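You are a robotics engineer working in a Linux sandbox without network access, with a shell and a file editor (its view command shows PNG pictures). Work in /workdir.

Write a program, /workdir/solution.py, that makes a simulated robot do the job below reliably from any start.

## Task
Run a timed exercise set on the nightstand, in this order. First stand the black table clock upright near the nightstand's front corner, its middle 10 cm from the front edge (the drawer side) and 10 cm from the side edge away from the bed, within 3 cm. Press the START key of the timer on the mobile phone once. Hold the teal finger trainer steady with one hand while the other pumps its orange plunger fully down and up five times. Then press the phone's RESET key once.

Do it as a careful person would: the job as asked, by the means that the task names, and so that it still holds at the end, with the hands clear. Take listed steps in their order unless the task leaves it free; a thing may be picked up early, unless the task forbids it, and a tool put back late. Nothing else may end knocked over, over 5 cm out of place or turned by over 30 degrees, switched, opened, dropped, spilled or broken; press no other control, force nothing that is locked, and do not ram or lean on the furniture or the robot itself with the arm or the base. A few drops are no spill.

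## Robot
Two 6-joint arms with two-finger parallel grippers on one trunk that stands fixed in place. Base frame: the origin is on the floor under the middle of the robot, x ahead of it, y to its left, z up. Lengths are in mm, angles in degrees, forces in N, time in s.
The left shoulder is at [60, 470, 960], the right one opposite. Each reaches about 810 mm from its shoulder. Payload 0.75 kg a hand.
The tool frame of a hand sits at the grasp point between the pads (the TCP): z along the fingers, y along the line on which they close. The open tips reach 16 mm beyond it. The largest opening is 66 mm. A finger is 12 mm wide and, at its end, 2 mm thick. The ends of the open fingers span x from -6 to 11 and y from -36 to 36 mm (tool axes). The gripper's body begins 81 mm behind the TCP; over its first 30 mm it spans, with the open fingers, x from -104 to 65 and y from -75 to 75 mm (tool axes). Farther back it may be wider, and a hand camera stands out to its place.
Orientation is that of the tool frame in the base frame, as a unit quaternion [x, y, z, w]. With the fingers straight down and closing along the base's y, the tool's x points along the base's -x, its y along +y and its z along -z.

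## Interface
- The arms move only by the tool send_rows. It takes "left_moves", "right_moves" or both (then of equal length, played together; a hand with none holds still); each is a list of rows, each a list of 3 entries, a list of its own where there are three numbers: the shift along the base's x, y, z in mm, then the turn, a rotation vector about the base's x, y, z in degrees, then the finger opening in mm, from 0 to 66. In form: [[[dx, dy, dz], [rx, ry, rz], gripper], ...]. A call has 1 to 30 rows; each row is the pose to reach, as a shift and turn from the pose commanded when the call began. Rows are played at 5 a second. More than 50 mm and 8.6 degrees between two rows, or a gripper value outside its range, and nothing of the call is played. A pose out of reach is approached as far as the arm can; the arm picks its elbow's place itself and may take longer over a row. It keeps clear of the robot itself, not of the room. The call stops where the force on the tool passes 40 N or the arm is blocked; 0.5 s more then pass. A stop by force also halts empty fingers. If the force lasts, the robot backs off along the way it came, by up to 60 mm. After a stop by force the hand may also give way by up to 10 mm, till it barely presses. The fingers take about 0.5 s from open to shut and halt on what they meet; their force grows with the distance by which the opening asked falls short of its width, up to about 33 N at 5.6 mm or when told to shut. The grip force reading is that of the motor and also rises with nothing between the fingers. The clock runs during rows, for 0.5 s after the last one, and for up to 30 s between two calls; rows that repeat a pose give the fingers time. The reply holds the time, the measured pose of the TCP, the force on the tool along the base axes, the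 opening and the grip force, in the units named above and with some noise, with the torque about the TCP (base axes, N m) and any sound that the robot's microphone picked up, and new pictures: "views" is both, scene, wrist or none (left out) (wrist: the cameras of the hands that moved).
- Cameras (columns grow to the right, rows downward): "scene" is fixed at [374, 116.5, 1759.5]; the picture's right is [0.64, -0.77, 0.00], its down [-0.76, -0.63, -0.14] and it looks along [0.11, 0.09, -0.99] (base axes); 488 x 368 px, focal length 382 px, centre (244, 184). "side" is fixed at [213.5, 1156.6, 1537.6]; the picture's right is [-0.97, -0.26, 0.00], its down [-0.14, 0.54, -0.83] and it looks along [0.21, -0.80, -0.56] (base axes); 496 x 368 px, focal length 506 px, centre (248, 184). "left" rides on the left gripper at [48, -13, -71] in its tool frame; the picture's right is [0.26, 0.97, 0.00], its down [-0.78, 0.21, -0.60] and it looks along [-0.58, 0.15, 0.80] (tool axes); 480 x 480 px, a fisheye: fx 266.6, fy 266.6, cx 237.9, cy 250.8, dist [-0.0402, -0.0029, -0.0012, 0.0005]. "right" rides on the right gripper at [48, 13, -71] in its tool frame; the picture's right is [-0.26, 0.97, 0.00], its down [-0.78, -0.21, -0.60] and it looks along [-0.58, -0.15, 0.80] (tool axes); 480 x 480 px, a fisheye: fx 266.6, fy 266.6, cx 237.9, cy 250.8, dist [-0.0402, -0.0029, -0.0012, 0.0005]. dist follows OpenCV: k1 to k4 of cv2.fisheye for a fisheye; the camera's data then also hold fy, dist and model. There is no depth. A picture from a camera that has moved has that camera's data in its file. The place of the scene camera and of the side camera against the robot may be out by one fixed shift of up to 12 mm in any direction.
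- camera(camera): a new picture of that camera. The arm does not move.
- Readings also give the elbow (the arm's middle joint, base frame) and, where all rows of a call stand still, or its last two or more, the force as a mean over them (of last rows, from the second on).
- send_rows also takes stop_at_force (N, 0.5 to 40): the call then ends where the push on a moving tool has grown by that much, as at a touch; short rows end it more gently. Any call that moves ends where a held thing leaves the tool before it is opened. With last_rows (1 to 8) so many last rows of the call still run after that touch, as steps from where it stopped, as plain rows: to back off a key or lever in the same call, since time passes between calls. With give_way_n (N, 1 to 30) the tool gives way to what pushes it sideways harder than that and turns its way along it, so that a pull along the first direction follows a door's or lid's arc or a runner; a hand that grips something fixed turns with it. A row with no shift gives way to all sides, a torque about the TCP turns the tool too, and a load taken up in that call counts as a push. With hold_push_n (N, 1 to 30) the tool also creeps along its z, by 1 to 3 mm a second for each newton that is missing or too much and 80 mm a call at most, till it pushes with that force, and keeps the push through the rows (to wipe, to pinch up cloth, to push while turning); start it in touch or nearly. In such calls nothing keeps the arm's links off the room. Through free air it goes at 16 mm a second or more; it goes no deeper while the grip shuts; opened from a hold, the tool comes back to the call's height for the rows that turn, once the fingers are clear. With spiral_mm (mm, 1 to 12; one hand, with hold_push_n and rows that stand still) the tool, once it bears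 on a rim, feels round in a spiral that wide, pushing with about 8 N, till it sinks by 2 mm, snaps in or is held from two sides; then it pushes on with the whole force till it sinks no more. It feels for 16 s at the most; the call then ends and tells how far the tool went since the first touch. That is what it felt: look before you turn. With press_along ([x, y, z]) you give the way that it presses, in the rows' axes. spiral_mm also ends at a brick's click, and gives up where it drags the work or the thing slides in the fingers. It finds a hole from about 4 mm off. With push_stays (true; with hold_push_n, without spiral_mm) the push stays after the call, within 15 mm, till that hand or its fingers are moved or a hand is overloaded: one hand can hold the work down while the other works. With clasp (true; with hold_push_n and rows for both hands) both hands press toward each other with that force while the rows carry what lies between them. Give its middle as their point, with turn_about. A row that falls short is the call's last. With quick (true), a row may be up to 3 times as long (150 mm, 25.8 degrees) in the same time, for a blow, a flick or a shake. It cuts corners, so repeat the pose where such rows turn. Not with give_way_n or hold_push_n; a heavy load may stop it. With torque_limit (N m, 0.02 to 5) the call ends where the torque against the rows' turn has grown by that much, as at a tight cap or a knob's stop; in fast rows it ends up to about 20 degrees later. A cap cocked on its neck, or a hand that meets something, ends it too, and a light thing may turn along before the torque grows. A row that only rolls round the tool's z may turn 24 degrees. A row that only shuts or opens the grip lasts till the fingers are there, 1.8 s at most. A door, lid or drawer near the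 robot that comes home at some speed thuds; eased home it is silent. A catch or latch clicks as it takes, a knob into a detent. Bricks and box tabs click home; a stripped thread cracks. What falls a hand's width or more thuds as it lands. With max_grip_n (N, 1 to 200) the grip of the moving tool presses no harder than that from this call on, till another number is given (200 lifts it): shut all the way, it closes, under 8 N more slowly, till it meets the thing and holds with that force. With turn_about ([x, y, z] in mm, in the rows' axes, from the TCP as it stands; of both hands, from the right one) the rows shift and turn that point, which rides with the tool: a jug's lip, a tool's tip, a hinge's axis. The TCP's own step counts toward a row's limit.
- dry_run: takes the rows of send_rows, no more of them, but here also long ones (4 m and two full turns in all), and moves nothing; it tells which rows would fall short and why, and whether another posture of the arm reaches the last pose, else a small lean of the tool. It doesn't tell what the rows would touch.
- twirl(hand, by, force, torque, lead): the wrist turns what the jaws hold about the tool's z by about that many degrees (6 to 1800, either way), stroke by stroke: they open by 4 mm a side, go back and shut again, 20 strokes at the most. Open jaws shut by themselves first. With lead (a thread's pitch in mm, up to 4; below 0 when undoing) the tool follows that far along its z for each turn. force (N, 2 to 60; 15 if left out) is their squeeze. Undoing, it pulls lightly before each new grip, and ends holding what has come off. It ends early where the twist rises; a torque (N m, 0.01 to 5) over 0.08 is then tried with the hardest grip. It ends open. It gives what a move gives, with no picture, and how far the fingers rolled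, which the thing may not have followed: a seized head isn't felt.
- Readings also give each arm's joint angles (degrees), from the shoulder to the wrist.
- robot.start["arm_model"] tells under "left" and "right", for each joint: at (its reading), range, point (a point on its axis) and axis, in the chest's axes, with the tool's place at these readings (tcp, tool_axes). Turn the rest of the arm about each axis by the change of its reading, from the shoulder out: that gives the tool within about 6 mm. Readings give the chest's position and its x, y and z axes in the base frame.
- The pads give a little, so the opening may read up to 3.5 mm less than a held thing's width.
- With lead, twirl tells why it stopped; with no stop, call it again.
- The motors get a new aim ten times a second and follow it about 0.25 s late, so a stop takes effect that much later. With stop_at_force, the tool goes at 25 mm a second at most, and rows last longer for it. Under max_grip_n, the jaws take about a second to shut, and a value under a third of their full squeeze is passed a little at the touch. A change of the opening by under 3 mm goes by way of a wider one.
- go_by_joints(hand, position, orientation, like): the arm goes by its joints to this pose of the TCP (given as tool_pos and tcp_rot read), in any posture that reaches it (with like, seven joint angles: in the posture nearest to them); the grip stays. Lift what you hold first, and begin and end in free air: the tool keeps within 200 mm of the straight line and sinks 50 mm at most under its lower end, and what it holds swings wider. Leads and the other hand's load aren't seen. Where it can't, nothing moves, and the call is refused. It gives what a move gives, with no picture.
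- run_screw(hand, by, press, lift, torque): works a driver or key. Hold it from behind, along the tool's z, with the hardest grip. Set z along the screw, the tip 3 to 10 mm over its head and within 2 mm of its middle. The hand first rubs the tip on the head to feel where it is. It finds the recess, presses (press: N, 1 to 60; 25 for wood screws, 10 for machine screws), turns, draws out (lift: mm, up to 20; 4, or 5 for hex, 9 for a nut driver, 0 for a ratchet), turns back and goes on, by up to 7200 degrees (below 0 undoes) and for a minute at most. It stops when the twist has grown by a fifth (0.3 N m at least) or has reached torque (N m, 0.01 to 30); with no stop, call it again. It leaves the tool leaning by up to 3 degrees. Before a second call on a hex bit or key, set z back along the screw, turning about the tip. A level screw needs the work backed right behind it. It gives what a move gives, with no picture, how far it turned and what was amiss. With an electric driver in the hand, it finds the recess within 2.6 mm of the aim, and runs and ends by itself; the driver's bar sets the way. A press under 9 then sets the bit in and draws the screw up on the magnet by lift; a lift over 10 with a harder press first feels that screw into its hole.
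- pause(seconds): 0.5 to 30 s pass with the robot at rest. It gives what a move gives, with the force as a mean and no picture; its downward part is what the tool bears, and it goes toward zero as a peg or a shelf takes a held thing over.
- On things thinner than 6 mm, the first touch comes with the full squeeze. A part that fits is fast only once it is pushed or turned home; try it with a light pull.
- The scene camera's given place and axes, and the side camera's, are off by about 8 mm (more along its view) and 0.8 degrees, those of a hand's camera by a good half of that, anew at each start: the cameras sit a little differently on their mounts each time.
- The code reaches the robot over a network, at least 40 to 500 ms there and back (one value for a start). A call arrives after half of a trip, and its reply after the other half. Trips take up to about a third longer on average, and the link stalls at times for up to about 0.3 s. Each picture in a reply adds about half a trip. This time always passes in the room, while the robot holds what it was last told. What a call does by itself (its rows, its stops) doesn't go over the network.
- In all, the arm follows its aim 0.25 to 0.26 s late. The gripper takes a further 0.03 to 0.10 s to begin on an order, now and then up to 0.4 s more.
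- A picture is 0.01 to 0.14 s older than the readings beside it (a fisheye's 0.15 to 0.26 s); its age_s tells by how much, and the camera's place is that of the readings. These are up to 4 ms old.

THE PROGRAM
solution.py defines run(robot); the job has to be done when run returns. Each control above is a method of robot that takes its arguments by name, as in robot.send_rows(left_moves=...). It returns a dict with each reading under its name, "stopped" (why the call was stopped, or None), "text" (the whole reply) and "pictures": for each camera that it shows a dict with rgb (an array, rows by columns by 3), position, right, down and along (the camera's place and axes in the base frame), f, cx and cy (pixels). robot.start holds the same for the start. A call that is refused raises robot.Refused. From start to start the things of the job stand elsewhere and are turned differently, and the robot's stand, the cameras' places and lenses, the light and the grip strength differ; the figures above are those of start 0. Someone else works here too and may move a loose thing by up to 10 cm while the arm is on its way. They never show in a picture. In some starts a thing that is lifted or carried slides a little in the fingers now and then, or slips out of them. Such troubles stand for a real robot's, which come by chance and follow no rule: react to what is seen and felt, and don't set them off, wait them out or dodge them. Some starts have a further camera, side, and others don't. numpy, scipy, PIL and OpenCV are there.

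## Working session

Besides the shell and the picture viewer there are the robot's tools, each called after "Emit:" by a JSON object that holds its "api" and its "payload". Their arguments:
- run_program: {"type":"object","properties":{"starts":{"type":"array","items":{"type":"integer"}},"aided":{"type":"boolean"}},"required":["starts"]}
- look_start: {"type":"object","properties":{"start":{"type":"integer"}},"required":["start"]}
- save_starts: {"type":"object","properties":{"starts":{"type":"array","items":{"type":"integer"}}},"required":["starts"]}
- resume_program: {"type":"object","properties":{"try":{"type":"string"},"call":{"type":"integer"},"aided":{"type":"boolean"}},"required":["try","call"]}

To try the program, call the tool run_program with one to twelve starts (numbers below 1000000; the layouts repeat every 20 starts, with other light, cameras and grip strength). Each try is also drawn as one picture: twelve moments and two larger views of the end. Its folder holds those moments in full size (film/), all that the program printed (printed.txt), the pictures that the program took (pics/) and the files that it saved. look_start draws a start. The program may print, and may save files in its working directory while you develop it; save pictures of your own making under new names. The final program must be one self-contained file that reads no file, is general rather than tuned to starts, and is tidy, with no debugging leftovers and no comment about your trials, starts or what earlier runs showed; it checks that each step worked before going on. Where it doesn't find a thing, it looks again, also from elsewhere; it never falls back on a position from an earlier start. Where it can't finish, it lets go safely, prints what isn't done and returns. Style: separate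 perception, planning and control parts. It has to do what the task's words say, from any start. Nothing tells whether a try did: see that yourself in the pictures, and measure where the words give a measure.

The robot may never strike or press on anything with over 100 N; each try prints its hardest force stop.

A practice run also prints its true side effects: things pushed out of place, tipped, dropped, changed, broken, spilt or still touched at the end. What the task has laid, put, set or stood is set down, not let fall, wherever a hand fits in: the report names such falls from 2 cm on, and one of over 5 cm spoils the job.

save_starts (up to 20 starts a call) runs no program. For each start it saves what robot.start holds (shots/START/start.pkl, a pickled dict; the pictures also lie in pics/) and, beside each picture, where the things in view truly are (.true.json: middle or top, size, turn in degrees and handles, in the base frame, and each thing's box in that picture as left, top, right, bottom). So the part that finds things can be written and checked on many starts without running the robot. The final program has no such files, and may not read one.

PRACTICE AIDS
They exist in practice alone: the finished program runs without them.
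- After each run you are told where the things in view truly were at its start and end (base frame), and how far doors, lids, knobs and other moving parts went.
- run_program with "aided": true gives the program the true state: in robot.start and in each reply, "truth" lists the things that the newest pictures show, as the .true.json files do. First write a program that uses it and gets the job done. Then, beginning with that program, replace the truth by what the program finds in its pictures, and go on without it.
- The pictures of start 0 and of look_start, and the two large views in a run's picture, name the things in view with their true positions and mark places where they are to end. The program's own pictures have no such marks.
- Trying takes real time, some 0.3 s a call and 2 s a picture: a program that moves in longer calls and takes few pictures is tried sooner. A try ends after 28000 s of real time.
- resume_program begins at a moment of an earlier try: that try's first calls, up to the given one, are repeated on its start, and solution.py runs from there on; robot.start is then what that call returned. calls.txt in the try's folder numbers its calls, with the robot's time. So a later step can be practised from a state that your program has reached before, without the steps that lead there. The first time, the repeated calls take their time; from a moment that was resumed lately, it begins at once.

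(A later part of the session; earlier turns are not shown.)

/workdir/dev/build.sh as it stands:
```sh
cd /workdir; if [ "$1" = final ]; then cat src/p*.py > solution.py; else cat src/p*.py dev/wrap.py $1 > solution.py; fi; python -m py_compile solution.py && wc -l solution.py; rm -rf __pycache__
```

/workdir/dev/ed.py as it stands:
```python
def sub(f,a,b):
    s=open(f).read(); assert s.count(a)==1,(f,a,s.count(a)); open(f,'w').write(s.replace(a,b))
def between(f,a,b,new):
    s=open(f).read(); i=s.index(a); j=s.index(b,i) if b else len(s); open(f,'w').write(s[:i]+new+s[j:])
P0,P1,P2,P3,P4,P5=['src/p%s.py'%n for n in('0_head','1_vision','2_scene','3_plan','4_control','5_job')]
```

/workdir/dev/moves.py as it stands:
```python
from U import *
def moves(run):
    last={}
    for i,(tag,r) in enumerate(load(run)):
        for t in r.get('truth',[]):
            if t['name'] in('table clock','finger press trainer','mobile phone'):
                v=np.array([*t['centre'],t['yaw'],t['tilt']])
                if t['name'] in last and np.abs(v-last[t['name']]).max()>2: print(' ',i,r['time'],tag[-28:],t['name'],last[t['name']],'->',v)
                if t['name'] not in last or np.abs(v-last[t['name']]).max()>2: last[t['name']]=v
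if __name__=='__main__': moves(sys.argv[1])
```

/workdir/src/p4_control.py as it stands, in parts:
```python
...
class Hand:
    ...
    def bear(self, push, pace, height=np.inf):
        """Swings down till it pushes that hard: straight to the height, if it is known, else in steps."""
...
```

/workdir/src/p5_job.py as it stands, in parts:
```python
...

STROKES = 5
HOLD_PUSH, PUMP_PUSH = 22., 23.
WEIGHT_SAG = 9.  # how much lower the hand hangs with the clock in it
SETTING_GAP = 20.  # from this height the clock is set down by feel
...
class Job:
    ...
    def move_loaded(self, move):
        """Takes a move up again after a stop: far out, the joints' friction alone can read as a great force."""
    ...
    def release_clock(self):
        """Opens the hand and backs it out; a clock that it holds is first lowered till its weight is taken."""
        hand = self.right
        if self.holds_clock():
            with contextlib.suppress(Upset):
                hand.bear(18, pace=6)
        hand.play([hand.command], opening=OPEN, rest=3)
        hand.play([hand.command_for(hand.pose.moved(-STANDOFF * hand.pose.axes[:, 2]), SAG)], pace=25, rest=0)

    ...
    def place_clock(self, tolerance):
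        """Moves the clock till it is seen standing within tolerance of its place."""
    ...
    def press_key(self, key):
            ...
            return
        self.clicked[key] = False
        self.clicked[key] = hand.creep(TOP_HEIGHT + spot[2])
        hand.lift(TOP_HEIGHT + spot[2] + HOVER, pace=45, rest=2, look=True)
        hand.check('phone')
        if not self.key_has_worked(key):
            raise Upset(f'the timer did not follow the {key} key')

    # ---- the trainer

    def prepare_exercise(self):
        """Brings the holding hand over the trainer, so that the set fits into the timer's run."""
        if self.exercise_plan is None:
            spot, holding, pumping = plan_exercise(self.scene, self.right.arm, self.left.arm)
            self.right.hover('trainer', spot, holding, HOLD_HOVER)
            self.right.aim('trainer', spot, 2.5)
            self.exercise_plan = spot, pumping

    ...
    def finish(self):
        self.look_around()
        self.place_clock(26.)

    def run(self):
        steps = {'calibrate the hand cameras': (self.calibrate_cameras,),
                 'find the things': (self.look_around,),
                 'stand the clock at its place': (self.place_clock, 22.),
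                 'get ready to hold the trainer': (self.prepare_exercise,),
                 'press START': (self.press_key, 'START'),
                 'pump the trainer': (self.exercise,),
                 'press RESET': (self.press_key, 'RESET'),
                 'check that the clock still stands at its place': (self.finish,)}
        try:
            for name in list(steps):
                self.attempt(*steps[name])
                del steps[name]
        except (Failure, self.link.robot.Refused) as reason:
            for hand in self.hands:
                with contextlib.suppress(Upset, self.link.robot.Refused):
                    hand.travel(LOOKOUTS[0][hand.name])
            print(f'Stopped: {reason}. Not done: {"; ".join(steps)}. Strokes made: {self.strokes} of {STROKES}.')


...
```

View /workdir/dev/a.png

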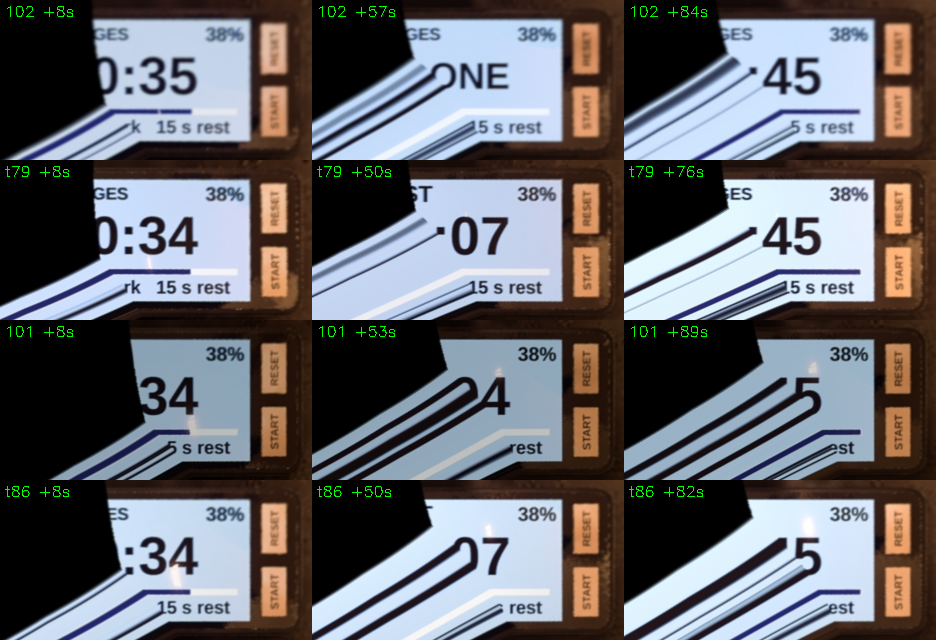

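```bash
cd /workdir && cp -r src dev/src_044 && python - <<'E'
import sys; sys.path.insert(0,'dev')
from ed import *
sub(P5,"                hand.bear(18, pace=6)\n","                self.move_loaded(lambda: hand.bear(18, pace=6))\n")
sub(P5,"""    # ---- the trainer
""","""    def start_timer(self):
        if not self.clicked:
            self.place_clock(CLOCK_TOLERANCE)
            self.prepare_exercise()
        self.press_key('START')

    # ---- the trainer
""")
sub(P5,"""                 'stand the clock at its place': (self.place_clock, 22.),
                 'get ready to hold the trainer': (self.prepare_exercise,),
                 'press START': (self.press_key, 'START'),
""","""                 'stand the clock at its place': (self.place_clock, CLOCK_TOLERANCE - 4),
                 'press START': (self.start_timer,),
""")
sub(P5,"self.place_clock(26.)","self.place_clock(CLOCK_TOLERANCE)")
sub(P5,"STROKES = 5\n","STROKES = 5\nCLOCK_TOLERANCE = 26.  # the task's 3 cm, less the cameras' error\n")
E
sh dev/build.sh; awk '{print length}' src/*.py | sort -n | tail -5; for d in runs/043* runs/044*; do python dev/moves.py ${d#runs/}/ | grep -v "table clock" | sed "s/^/$d /"; done
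```

```text
1336 solution.py
128
129
130
133
136sed: -e expression #1, char 13: unknown option to 's'
sed: -e expression #1, char 13: unknown option to 's'
sed: -e expression #1, char 13: unknown option to 's'
sed: -e expression #1, char 13: unknown option to 's'
sed: -e expression #1, char 13: unknown option to 's'
sed: -e expression #1, char 13: unknown option to 's'
sed: -e expression #1, char 13: unknown option to 's'
sed: -e expression #1, char 13: unknown option to 's'
sed: -e expression #1, char 13: unknown option to 's'
sed: -e expression #1, char 13: unknown option to 's'
sed: -e expression #1, char 13: unknown option to 's'
sed: -e expression #1, char 13: unknown option to 's'
sed: -e expression #1, char 13: unknown option to 's'
sed: -e expression #1, char 13: unknown option to 's'
sed: -e expression #1, char 13: unknown option to 's'
sed: -e expression #1, char 13: unknown option to 's'
sed: -e expression #1, char 13: unknown option to 's'
sed: -e expression #1, char 13: unknown option to 's'
sed: -e expression #1, char 13: unknown option to 's'
sed: -e expression #1, char 13: unknown option to 's'
sed: -e expression #1, char 13: unknown option to 's'
sed: -e expression #1, char 13: unknown option to 's'
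sed: -e expression #1, char 13: unknown option to 's'
sed: -e expression #1, char 13: unknown option to 's'
```

Emit:
{"api": "run_program", "payload": {"starts": [0,15,34,24,33,42,112,113,114,115,116,117], "aided": true}}

```text
start 0: the program ran to its end; ended at 211 s after 109 calls; force stops 0; side effects: none; picture: runs/045_start0/film.png
truly, at the start (base frame, mm): table clock middle [538.0, -73.0, 802.0], turned -149.0 degrees; nightstand top top [559.0, 262.0, 735.0], turned -135.0 degrees; phone start key middle [600.0, 101.0, 745.0], slid to -0.0 (shut 0.0, open 1.0); finger press trainer middle [503.0, 47.0, 752.0], turned -123.0 degrees; trainer plunger middle [503.0, 47.0, 788.0], slid to -0.0 (shut 0.0, open 15.0); phone reset key middle [620.0, 121.0, 745.0], slid to -0.0 (shut 0.0, open 1.0); mobile phone middle [573.0, 148.0, 740.0], turned -45.0 degrees; bedside lamp switch middle [709.0, 197.0, 782.0], slid to -0.0 (shut 0.0, open 4.0); bedside lamp middle [799.0, 177.0, 1132.0], turned -135.0 degrees
truly, at the end (base frame, mm): table clock middle [402.0, 133.0, 802.0], turned -138.0 degrees; nightstand top top [559.0, 262.0, 735.0], turned -135.0 degrees; phone start key middle [600.0, 102.0, 745.0], slid to -0.0 (shut 0.0, open 1.0); finger press trainer middle [503.0, 47.0, 752.0], turned -123.0 degrees; trainer plunger middle [503.0, 47.0, 788.0], slid to -0.0 (shut 0.0, open 15.0); phone reset key middle [620.0, 121.0, 745.0], slid to -0.0 (shut 0.0, open 1.0)
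truly, parts that move: phone start key slides from 0 (shut) to 1 (open) mm: -0 at the start, -0 to 1 on the way, -0 at the end; trainer plunger slides from 0 (shut) to 15 (open) mm: -0 at the start, -0 to 15 on the way, -0 at the end; phone reset key slides from 0 (shut) to 1 (open) mm: -0 at the start, -0 to 1 on the way, -0 at the end; bedside lamp switch slides from 0 (shut) to 4 (open) mm: -0 at the start, -0 to -0 on the way, -0 at the end; top nightstand drawer slides from 0 (shut) to 330 (open) mm: 0 at the start, 0 to 0 on the way, 0 at the end

start 15: the program ran to its end; ended at 197 s after 101 calls; force stops 0; side effects: none; picture: runs/045_start15/film.png
truly, at the start (base frame, mm): table clock middle [556.0, 8.0, 802.0], turned -149.0 degrees; nightstand top top [523.0, 297.0, 735.0], turned -135.0 degrees; phone start key middle [565.0, 137.0, 745.0], slid to -0.0 (shut 0.0, open 1.0); finger press trainer middle [460.0, 50.0, 752.0], turned -34.0 degrees; trainer plunger middle [460.0, 50.0, 788.0], slid to -0.0 (shut 0.0, open 15.0); phone reset key middle [584.0, 157.0, 745.0], slid to -0.0 (shut 0.0, open 1.0); mobile phone middle [537.0, 184.0, 740.0], turned -45.0 degrees; bedside lamp switch middle [673.0, 232.0, 782.0], slid to -0.0 (shut 0.0, open 4.0); bedside lamp middle [764.0, 212.0, 1132.0], turned -135.0 degrees; top nightstand drawer middle [586.0, 253.0, 600.0], slid to 0.0 (shut 0.0, open 330.0)
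truly, at the end (base frame, mm): table clock middle [377.0, 175.0, 802.0], turned -127.0 degrees; nightstand top top [523.0, 297.0, 735.0], turned -135.0 degrees; phone start key middle [565.0, 137.0, 745.0], slid to -0.0 (shut 0.0, open 1.0); finger press trainer middle [460.0, 50.0, 752.0], turned -34.0 degrees; trainer plunger middle [460.0, 50.0, 788.0], slid to -0.0 (shut 0.0, open 15.0); phone reset key middle [585.0, 157.0, 745.0], slid to -0.0 (shut 0.0, open 1.0)
truly, parts that move: phone start key slides from 0 (shut) to 1 (open) mm: -0 at the start, -0 to 1 on the way, -0 at the end; trainer plunger slides from 0 (shut) to 15 (open) mm: -0 at the start, -0 to 15 on the way, -0 at the end; phone reset key slides from 0 (shut) to 1 (open) mm: -0 at the start, -0 to 1 on the way, -0 at the end; bedside lamp switch slides from 0 (shut) to 4 (open) mm: -0 at the start, -0 to -0 on the way, -0 at the end; top nightstand drawer slides from 0 (shut) to 330 (open) mm: 0 at the start, 0 to 0 on the way, 0 at the end

start 34: the program ran to its end; ended at 196 s after 107 calls; force stops 0; side effects: none; picture: runs/045_start34/film.png
truly, at the start (base frame, mm): table clock middle [515.0, -60.0, 802.0], turned -149.0 degrees; nightstand top top [523.0, 297.0, 735.0], turned -135.0 degrees; phone start key middle [565.0, 137.0, 745.0], slid to -0.0 (shut 0.0, open 1.0); finger press trainer middle [478.0, 85.0, 752.0], turned -92.0 degrees; trainer plunger middle [478.0, 85.0, 788.0], slid to -0.0 (shut 0.0, open 15.0); phone reset key middle [584.0, 157.0, 745.0], slid to -0.0 (shut 0.0, open 1.0); mobile phone middle [537.0, 184.0, 740.0], turned -45.0 degrees; bedside lamp switch middle [673.0, 232.0, 782.0], slid to -0.0 (shut 0.0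, open 4.0); bedside lamp middle [764.0, 212.0, 1132.0], turned -135.0 degrees
truly, at the end (base frame, mm): table clock middle [362.0, 174.0, 802.0], turned -133.0 degrees; nightstand top top [523.0, 297.0, 735.0], turned -135.0 degrees; phone start key middle [564.0, 137.0, 745.0], slid to -0.0 (shut 0.0, open 1.0); finger press trainer middle [478.0, 85.0, 752.0], turned -92.0 degrees; trainer plunger middle [478.0, 85.0, 788.0], slid to -0.0 (shut 0.0, open 15.0); phone reset key middle [584.0, 157.0, 745.0], slid to -0.0 (shut 0.0, open 1.0); mobile phone middle [537.0, 184.0, 740.0], turned -45.0 degrees
truly, parts that move: phone start key slides from 0 (shut) to 1 (open) mm: -0 at the start, -0 to 1 on the way, -0 at the end; trainer plunger slides from 0 (shut) to 15 (open) mm: -0 at the start, -0 to 15 on the way, -0 at the end; phone reset key slides from 0 (shut) to 1 (open) mm: -0 at the start, -0 to 1 on the way, -0 at the end; bedside lamp switch slides from 0 (shut) to 4 (open) mm: -0 at the start, -0 to -0 on the way, -0 at the end; top nightstand drawer slides from 0 (shut) to 330 (open) mm: 0 at the start, 0 to 0 on the way, 0 at the end

start 24: the program ran to its end; ended at 207 s after 114 calls; force stops 0; side effects: none; picture: runs/045_start24/film.png
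truly, at the start (base frame, mm): table clock middle [521.0, -42.0, 802.0], turned -149.0 degrees; nightstand top top [523.0, 297.0, 735.0], turned -135.0 degrees; phone start key middle [565.0, 137.0, 745.0], slid to -0.0 (shut 0.0, open 1.0); finger press trainer middle [452.0, 47.0, 752.0], turned 119.0 degrees; trainer plunger middle [452.0, 47.0, 788.0], slid to -0.0 (shut 0.0, open 15.0); phone reset key middle [584.0, 157.0, 745.0], slid to -0.0 (shut 0.0, open 1.0); mobile phone middle [537.0, 184.0, 740.0], turned -45.0 degrees; bedside lamp switch middle [673.0, 232.0, 782.0], slid to -0.0 (shut 0.0, open 4.0); bedside lamp middle [764.0, 212.0, 1132.0], turned -135.0 degrees
truly, at the end (base frame, mm): table clock middle [368.0, 171.0, 802.0], turned -135.0 degrees; nightstand top top [523.0, 297.0, 735.0], turned -135.0 degrees; phone start key middle [564.0, 137.0, 745.0], slid to -0.0 (shut 0.0, open 1.0); finger press trainer middle [451.0, 48.0, 752.0], turned 119.0 degrees; trainer plunger middle [451.0, 48.0, 788.0], slid to -0.0 (shut 0.0, open 15.0); phone reset key middle [584.0, 157.0, 745.0], slid to -0.0 (shut 0.0, open 1.0)
truly, parts that move: phone start key slides from 0 (shut) to 1 (open) mm: -0 at the start, -0 to 1 on the way, -0 at the end; trainer plunger slides from 0 (shut) to 15 (open) mm: -0 at the start, -0 to 15 on the way, -0 at the end; phone reset key slides from 0 (shut) to 1 (open) mm: -0 at the start, -0 to 1 on the way, -0 at the end; bedside lamp switch slides from 0 (shut) to 4 (open) mm: -0 at the start, -0 to -0 on the way, -0 at the end; top nightstand drawer slides from 0 (shut) to 330 (open) mm: 0 at the start, 0 to 0 on the way, 0 at the end

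start 33: the program ran to its end; ended at 373 s after 194 calls; force stops 2, the hardest at 40 N; side effects: none; picture: runs/045_start33/film.png
truly, at the start (base frame, mm): table clock middle [518.0, 22.0, 802.0], turned -149.0 degrees; nightstand top top [488.0, 332.0, 735.0], turned -135.0 degrees; phone start key middle [529.0, 172.0, 745.0], slid to -0.0 (shut 0.0, open 1.0); finger press trainer middle [450.0, 115.0, 752.0], turned 49.0 degrees; trainer plunger middle [450.0, 115.0, 788.0], slid to -0.0 (shut 0.0, open 15.0); phone reset key middle [549.0, 192.0, 745.0], slid to -0.0 (shut 0.0, open 1.0); mobile phone middle [502.0, 219.0, 740.0], turned -45.0 degrees; bedside lamp switch middle [638.0, 267.0, 782.0], slid to -0.0 (shut 0.0, open 4.0); bedside lamp middle [728.0, 247.0, 1132.0], turned -135.0 degrees
truly, at the end (base frame, mm): table clock middle [330.0, 196.0, 802.0], turned -132.0 degrees; nightstand top top [488.0, 332.0, 735.0], turned -135.0 degrees; phone start key middle [529.0, 172.0, 745.0], slid to -0.0 (shut 0.0, open 1.0); finger press trainer middle [450.0, 115.0, 752.0], turned 49.0 degrees; trainer plunger middle [450.0, 115.0, 788.0], slid to -0.0 (shut 0.0, open 15.0); phone reset key middle [549.0, 192.0, 745.0], slid to -0.0 (shut 0.0, open 1.0); mobile phone middle [502.0, 219.0, 740.0], turned -45.0 degrees
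truly, parts that move: phone start key slides from 0 (shut) to 1 (open) mm: -0 at the start, -0 to 0.9 on the way, -0 at the end; trainer plunger slides from 0 (shut) to 15 (open) mm: -0 at the start, -0 to 15 on the way, -0 at the end; phone reset key slides from 0 (shut) to 1 (open) mm: -0 at the start, -0 to 1 on the way, -0 at the end; bedside lamp switch slides from 0 (shut) to 4 (open) mm: -0 at the start, -0 to -0 on the way, -0 at the end; top nightstand drawer slides from 0 (shut) to 330 (open) mm: 0 at the start, 0 to 0 on the way, 0 at the end
Setback: the clock slid by 65 mm in the fingers.
Setback: the timer did not follow the START key.

start 42: the program ran to its end; ended at 201 s after 105 calls; force stops 0; side effects: none; picture: runs/045_start42/film.png
truly, at the start (base frame, mm): table clock middle [525.0, -50.0, 802.0], turned -149.0 degrees; nightstand top top [523.0, 297.0, 735.0], turned -135.0 degrees; phone start key middle [565.0, 137.0, 745.0], slid to -0.0 (shut 0.0, open 1.0); finger press trainer middle [444.0, 65.0, 752.0], turned 127.0 degrees; trainer plunger middle [444.0, 65.0, 788.0], slid to -0.0 (shut 0.0, open 15.0); phone reset key middle [584.0, 157.0, 745.0], slid to -0.0 (shut 0.0, open 1.0); mobile phone middle [537.0, 184.0, 740.0], turned -45.0 degrees; bedside lamp switch middle [673.0, 232.0, 782.0], slid to -0.0 (shut 0.0, open 4.0); bedside lamp middle [764.0, 212.0, 1132.0], turned -135.0 degrees; top nightstand drawer middle [586.0, 253.0, 600.0], slid to 0.0 (shut 0.0, open 330.0)
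truly, at the end (base frame, mm): table clock middle [365.0, 167.0, 802.0], turned -136.0 degrees; nightstand top top [523.0, 297.0, 735.0], turned -135.0 degrees; phone start key middle [565.0, 137.0, 745.0], slid to -0.0 (shut 0.0, open 1.0); finger press trainer middle [444.0, 65.0, 752.0], turned 127.0 degrees; trainer plunger middle [444.0, 65.0, 788.0], slid to -0.0 (shut 0.0, open 15.0); phone reset key middle [584.0, 157.0, 745.0], slid to -0.0 (shut 0.0, open 1.0)
truly, parts that move: phone start key slides from 0 (shut) to 1 (open) mm: -0 at the start, -0 to 1 on the way, -0 at the end; trainer plunger slides from 0 (shut) to 15 (open) mm: -0 at the start, -0 to 15 on the way, -0 at the end; phone reset key slides from 0 (shut) to 1 (open) mm: -0 at the start, -0 to 1 on the way, -0 at the end; bedside lamp switch slides from 0 (shut) to 4 (open) mm: -0 at the start, -0 to -0 on the way, -0 at the end; top nightstand drawer slides from 0 (shut) to 330 (open) mm: 0 at the start, 0 to 0 on the way, 0 at the end

start 112: the program ran to its end; ended at 222 s after 113 calls; force stops 0; side effects: none; picture: runs/045_start112/film.png
truly, at the start (base frame, mm): table clock middle [511.0, -18.0, 802.0], turned -149.0 degrees; nightstand top top [523.0, 297.0, 735.0], turned -135.0 degrees; phone start key middle [565.0, 137.0, 745.0], slid to -0.0 (shut 0.0, open 1.0); finger press trainer middle [460.0, 78.0, 752.0], turned -135.0 degrees; trainer plunger middle [460.0, 78.0, 788.0], slid to -0.0 (shut 0.0, open 15.0); phone reset key middle [584.0, 157.0, 745.0], slid to -0.0 (shut 0.0, open 1.0); mobile phone middle [537.0, 184.0, 740.0], turned -45.0 degrees; bedside lamp switch middle [673.0, 232.0, 782.0], slid to -0.0 (shut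 0.0, open 4.0); bedside lamp middle [764.0, 212.0, 1132.0], turned -135.0 degrees; top nightstand drawer middle [586.0, 253.0, 600.0], slid to 0.0 (shut 0.0, open 330.0)
truly, at the end (base frame, mm): table clock middle [365.0, 158.0, 802.0], turned -137.0 degrees; nightstand top top [523.0, 297.0, 735.0], turned -135.0 degrees; phone start key middle [565.0, 137.0, 745.0], slid to -0.0 (shut 0.0, open 1.0); finger press trainer middle [460.0, 78.0, 752.0], turned -135.0 degrees; trainer plunger middle [460.0, 78.0, 788.0], slid to -0.0 (shut 0.0, open 15.0); phone reset key middle [584.0, 157.0, 745.0], slid to -0.0 (shut 0.0, open 1.0); mobile phone middle [537.0, 184.0, 740.0], turned -45.0 degrees
truly, parts that move: phone start key slides from 0 (shut) to 1 (open) mm: -0 at the start, -0 to 1 on the way, -0 at the end; trainer plunger slides from 0 (shut) to 15 (open) mm: -0 at the start, -0 to 15 on the way, -0 at the end; phone reset key slides from 0 (shut) to 1 (open) mm: -0 at the start, -0 to 1 on the way, -0 at the end; bedside lamp switch slides from 0 (shut) to 4 (open) mm: -0 at the start, -0 to -0 on the way, -0 at the end; top nightstand drawer slides from 0 (shut) to 330 (open) mm: 0 at the start, 0 to 0 on the way, 0 at the end

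start 113: the program ran to its end; ended at 205 s after 114 calls; force stops 0; side effects: none; picture: runs/045_start113/film.png
truly, at the start (base frame, mm): table clock middle [518.0, 22.0, 802.0], turned -149.0 degrees; nightstand top top [488.0, 332.0, 735.0], turned -135.0 degrees; phone start key middle [529.0, 172.0, 745.0], slid to -0.0 (shut 0.0, open 1.0); finger press trainer middle [450.0, 115.0, 752.0], turned 49.0 degrees; trainer plunger middle [450.0, 115.0, 788.0], slid to -0.0 (shut 0.0, open 15.0); phone reset key middle [549.0, 192.0, 745.0], slid to -0.0 (shut 0.0, open 1.0); mobile phone middle [502.0, 219.0, 740.0], turned -45.0 degrees; bedside lamp switch middle [638.0, 267.0, 782.0], slid to -0.0 (shut 0.0, open 4.0); bedside lamp middle [728.0, 248.0, 1132.0], turned -135.0 degrees
truly, at the end (base frame, mm): table clock middle [335.0, 202.0, 802.0], turned -130.0 degrees; nightstand top top [488.0, 332.0, 735.0], turned -135.0 degrees; phone start key middle [529.0, 173.0, 745.0], slid to -0.0 (shut 0.0, open 1.0); finger press trainer middle [450.0, 115.0, 752.0], turned 49.0 degrees; trainer plunger middle [450.0, 115.0, 788.0], slid to -0.0 (shut 0.0, open 15.0); phone reset key middle [549.0, 192.0, 745.0], slid to -0.0 (shut 0.0, open 1.0); mobile phone middle [502.0, 220.0, 740.0], turned -45.0 degrees
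truly, parts that move: phone start key slides from 0 (shut) to 1 (open) mm: -0 at the start, -0 to 1 on the way, -0 at the end; trainer plunger slides from 0 (shut) to 15 (open) mm: -0 at the start, -0 to 15 on the way, -0 at the end; phone reset key slides from 0 (shut) to 1 (open) mm: -0 at the start, -0 to 1 on the way, -0 at the end; bedside lamp switch slides from 0 (shut) to 4 (open) mm: -0 at the start, -0 to -0 on the way, -0 at the end; top nightstand drawer slides from 0 (shut) to 330 (open) mm: 0 at the start, 0 to 0 on the way, 0 at the end

start 114: the program ran to its end; ended at 215 s after 111 calls; force stops 0; side effects: none; picture: runs/045_start114/film.png
truly, at the start (base frame, mm): table clock middle [515.0, -60.0, 802.0], turned -149.0 degrees; nightstand top top [523.0, 297.0, 735.0], turned -135.0 degrees; phone start key middle [565.0, 137.0, 745.0], slid to -0.0 (shut 0.0, open 1.0); finger press trainer middle [478.0, 85.0, 752.0], turned -92.0 degrees; trainer plunger middle [478.0, 85.0, 788.0], slid to -0.0 (shut 0.0, open 15.0); phone reset key middle [584.0, 157.0, 745.0], slid to -0.0 (shut 0.0, open 1.0); mobile phone middle [537.0, 184.0, 740.0], turned -45.0 degrees; bedside lamp switch middle [673.0, 232.0, 782.0], slid to -0.0 (shut 0.0, open 4.0); bedside lamp middle [764.0, 212.0, 1132.0], turned -135.0 degrees; top nightstand drawer middle [586.0, 253.0, 600.0], slid to 0.0 (shut 0.0, open 330.0)
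truly, at the end (base frame, mm): table clock middle [366.0, 171.0, 802.0], turned -133.0 degrees; nightstand top top [523.0, 297.0, 735.0], turned -135.0 degrees; phone start key middle [564.0, 137.0, 745.0], slid to -0.0 (shut 0.0, open 1.0); finger press trainer middle [478.0, 85.0, 752.0], turned -92.0 degrees; trainer plunger middle [478.0, 85.0, 788.0], slid to -0.0 (shut 0.0, open 15.0); phone reset key middle [584.0, 157.0, 745.0], slid to -0.0 (shut 0.0, open 1.0); mobile phone middle [537.0, 184.0, 740.0], turned -45.0 degrees
truly, parts that move: phone start key slides from 0 (shut) to 1 (open) mm: -0 at the start, -0 to 1 on the way, -0 at the end; trainer plunger slides from 0 (shut) to 15 (open) mm: -0 at the start, -0 to 15 on the way, -0 at the end; phone reset key slides from 0 (shut) to 1 (open) mm: -0 at the start, -0 to 1 on the way, -0 at the end; bedside lamp switch slides from 0 (shut) to 4 (open) mm: -0 at the start, -0 to -0 on the way, -0 at the end; top nightstand drawer slides from 0 (shut) to 330 (open) mm: 0 at the start, 0 to 0 on the way, 0 at the end

start 115: the program ran to its end; ended at 233 s after 123 calls; force stops 0; side effects: none; picture: runs/045_start115/film.png
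truly, at the start (base frame, mm): table clock middle [556.0, 8.0, 802.0], turned -149.0 degrees; nightstand top top [523.0, 297.0, 735.0], turned -135.0 degrees; phone start key middle [565.0, 137.0, 745.0], slid to -0.0 (shut 0.0, open 1.0); finger press trainer middle [460.0, 50.0, 752.0], turned -34.0 degrees; trainer plunger middle [460.0, 50.0, 788.0], slid to -0.0 (shut 0.0, open 15.0); phone reset key middle [584.0, 157.0, 745.0], slid to -0.0 (shut 0.0, open 1.0); mobile phone middle [537.0, 184.0, 740.0], turned -45.0 degrees
truly, at the end (base frame, mm): table clock middle [365.0, 168.0, 802.0], turned -137.0 degrees; nightstand top top [523.0, 297.0, 735.0], turned -135.0 degrees; phone start key middle [565.0, 137.0, 745.0], slid to -0.0 (shut 0.0, open 1.0); finger press trainer middle [460.0, 50.0, 752.0], turned -34.0 degrees; trainer plunger middle [460.0, 50.0, 788.0], slid to -0.0 (shut 0.0, open 15.0); phone reset key middle [585.0, 157.0, 745.0], slid to -0.0 (shut 0.0, open 1.0)
truly, parts that move: phone start key slides from 0 (shut) to 1 (open) mm: -0 at the start, -0 to 1 on the way, -0 at the end; trainer plunger slides from 0 (shut) to 15 (open) mm: -0 at the start, -0 to 15 on the way, -0 at the end; phone reset key slides from 0 (shut) to 1 (open) mm: -0 at the start, -0 to 1 on the way, -0 at the end; bedside lamp switch slides from 0 (shut) to 4 (open) mm: -0 at the start, -0 to -0 on the way, -0 at the end; top nightstand drawer slides from 0 (shut) to 330 (open) mm: 0 at the start, 0 to 0 on the way, 0 at the end
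Setback: the clock slipped out of the fingers.

start 116: the program ran to its end; ended at 213 s after 106 calls; force stops 0; side effects: none; picture: runs/045_start116/film.png
truly, at the start (base frame, mm): table clock middle [541.0, -83.0, 802.0], turned -149.0 degrees; nightstand top top [559.0, 262.0, 735.0], turned -135.0 degrees; phone start key middle [600.0, 101.0, 745.0], slid to -0.0 (shut 0.0, open 1.0); finger press trainer middle [475.0, -20.0, 752.0], turned -44.0 degrees; trainer plunger middle [475.0, -20.0, 788.0], slid to -0.0 (shut 0.0, open 15.0); phone reset key middle [620.0, 121.0, 745.0], slid to -0.0 (shut 0.0, open 1.0); mobile phone middle [573.0, 148.0, 740.0], turned -45.0 degrees; bedside lamp switch middle [709.0, 197.0, 782.0], slid to -0.0 (shut 0.0, open 4.0); bedside lamp middle [799.0, 177.0, 1132.0], turned -135.0 degrees
truly, at the end (base frame, mm): table clock middle [404.0, 140.0, 802.0], turned -138.0 degrees; nightstand top top [559.0, 262.0, 735.0], turned -135.0 degrees; phone start key middle [600.0, 101.0, 745.0], slid to -0.0 (shut 0.0, open 1.0); finger press trainer middle [475.0, -20.0, 752.0], turned -44.0 degrees; trainer plunger middle [475.0, -20.0, 788.0], slid to -0.0 (shut 0.0, open 15.0); phone reset key middle [620.0, 121.0, 745.0], slid to -0.0 (shut 0.0, open 1.0)
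truly, parts that move: phone start key slides from 0 (shut) to 1 (open) mm: -0 at the start, -0 to 1 on the way, -0 at the end; trainer plunger slides from 0 (shut) to 15 (open) mm: -0 at the start, -0 to 15 on the way, -0 at the end; phone reset key slides from 0 (shut) to 1 (open) mm: -0 at the start, -0 to 1 on the way, -0 at the end; bedside lamp switch slides from 0 (shut) to 4 (open) mm: -0 at the start, -0 to -0 on the way, -0 at the end; top nightstand drawer slides from 0 (shut) to 330 (open) mm: 0 at the start, 0 to 0 on the way, 0 at the end

start 117: the program ran to its end; ended at 207 s after 113 calls; force stops 0; side effects: none; picture: runs/045_start117/film.png
truly, at the start (base frame, mm): table clock middle [515.0, -8.0, 802.0], turned -149.0 degrees; nightstand top top [523.0, 297.0, 735.0], turned -135.0 degrees; finger press trainer middle [477.0, 100.0, 752.0], turned 133.0 degrees; trainer plunger middle [477.0, 100.0, 788.0], slid to -0.0 (shut 0.0, open 15.0); mobile phone middle [537.0, 184.0, 740.0], turned -45.0 degrees; bedside lamp switch middle [673.0, 232.0, 782.0], slid to -0.0 (shut 0.0, open 4.0); bedside lamp middle [764.0, 212.0, 1132.0], turned -135.0 degrees; top nightstand drawer middle [586.0, 253.0, 600.0], slid to 0.0 (shut 0.0, open 330.0)
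truly, at the end (base frame, mm): table clock middle [364.0, 161.0, 802.0], turned -135.0 degrees; nightstand top top [523.0, 297.0, 735.0], turned -135.0 degrees; finger press trainer middle [477.0, 100.0, 752.0], turned 133.0 degrees; trainer plunger middle [477.0, 100.0, 788.0], slid to -0.0 (shut 0.0, open 15.0)
truly, parts that move: trainer plunger slides from 0 (shut) to 15 (open) mm: -0 at the start, -0 to 15 on the way, -0 at the end; bedside lamp switch slides from 0 (shut) to 4 (open) mm: -0 at the start, -0 to -0 on the way, -0 at the end; top nightstand drawer slides from 0 (shut) to 330 (open) mm: 0 at the start, 0 to 0 on the way, 0 at the end; phone start key slides from 0 (shut) to 1 (open) mm: -0 at the start, -0 to 1 on the way, -0 at the end; phone reset key slides from 0 (shut) to 1 (open) mm: -0 at the start, -0 to 1 on the way, -0 at the end
```

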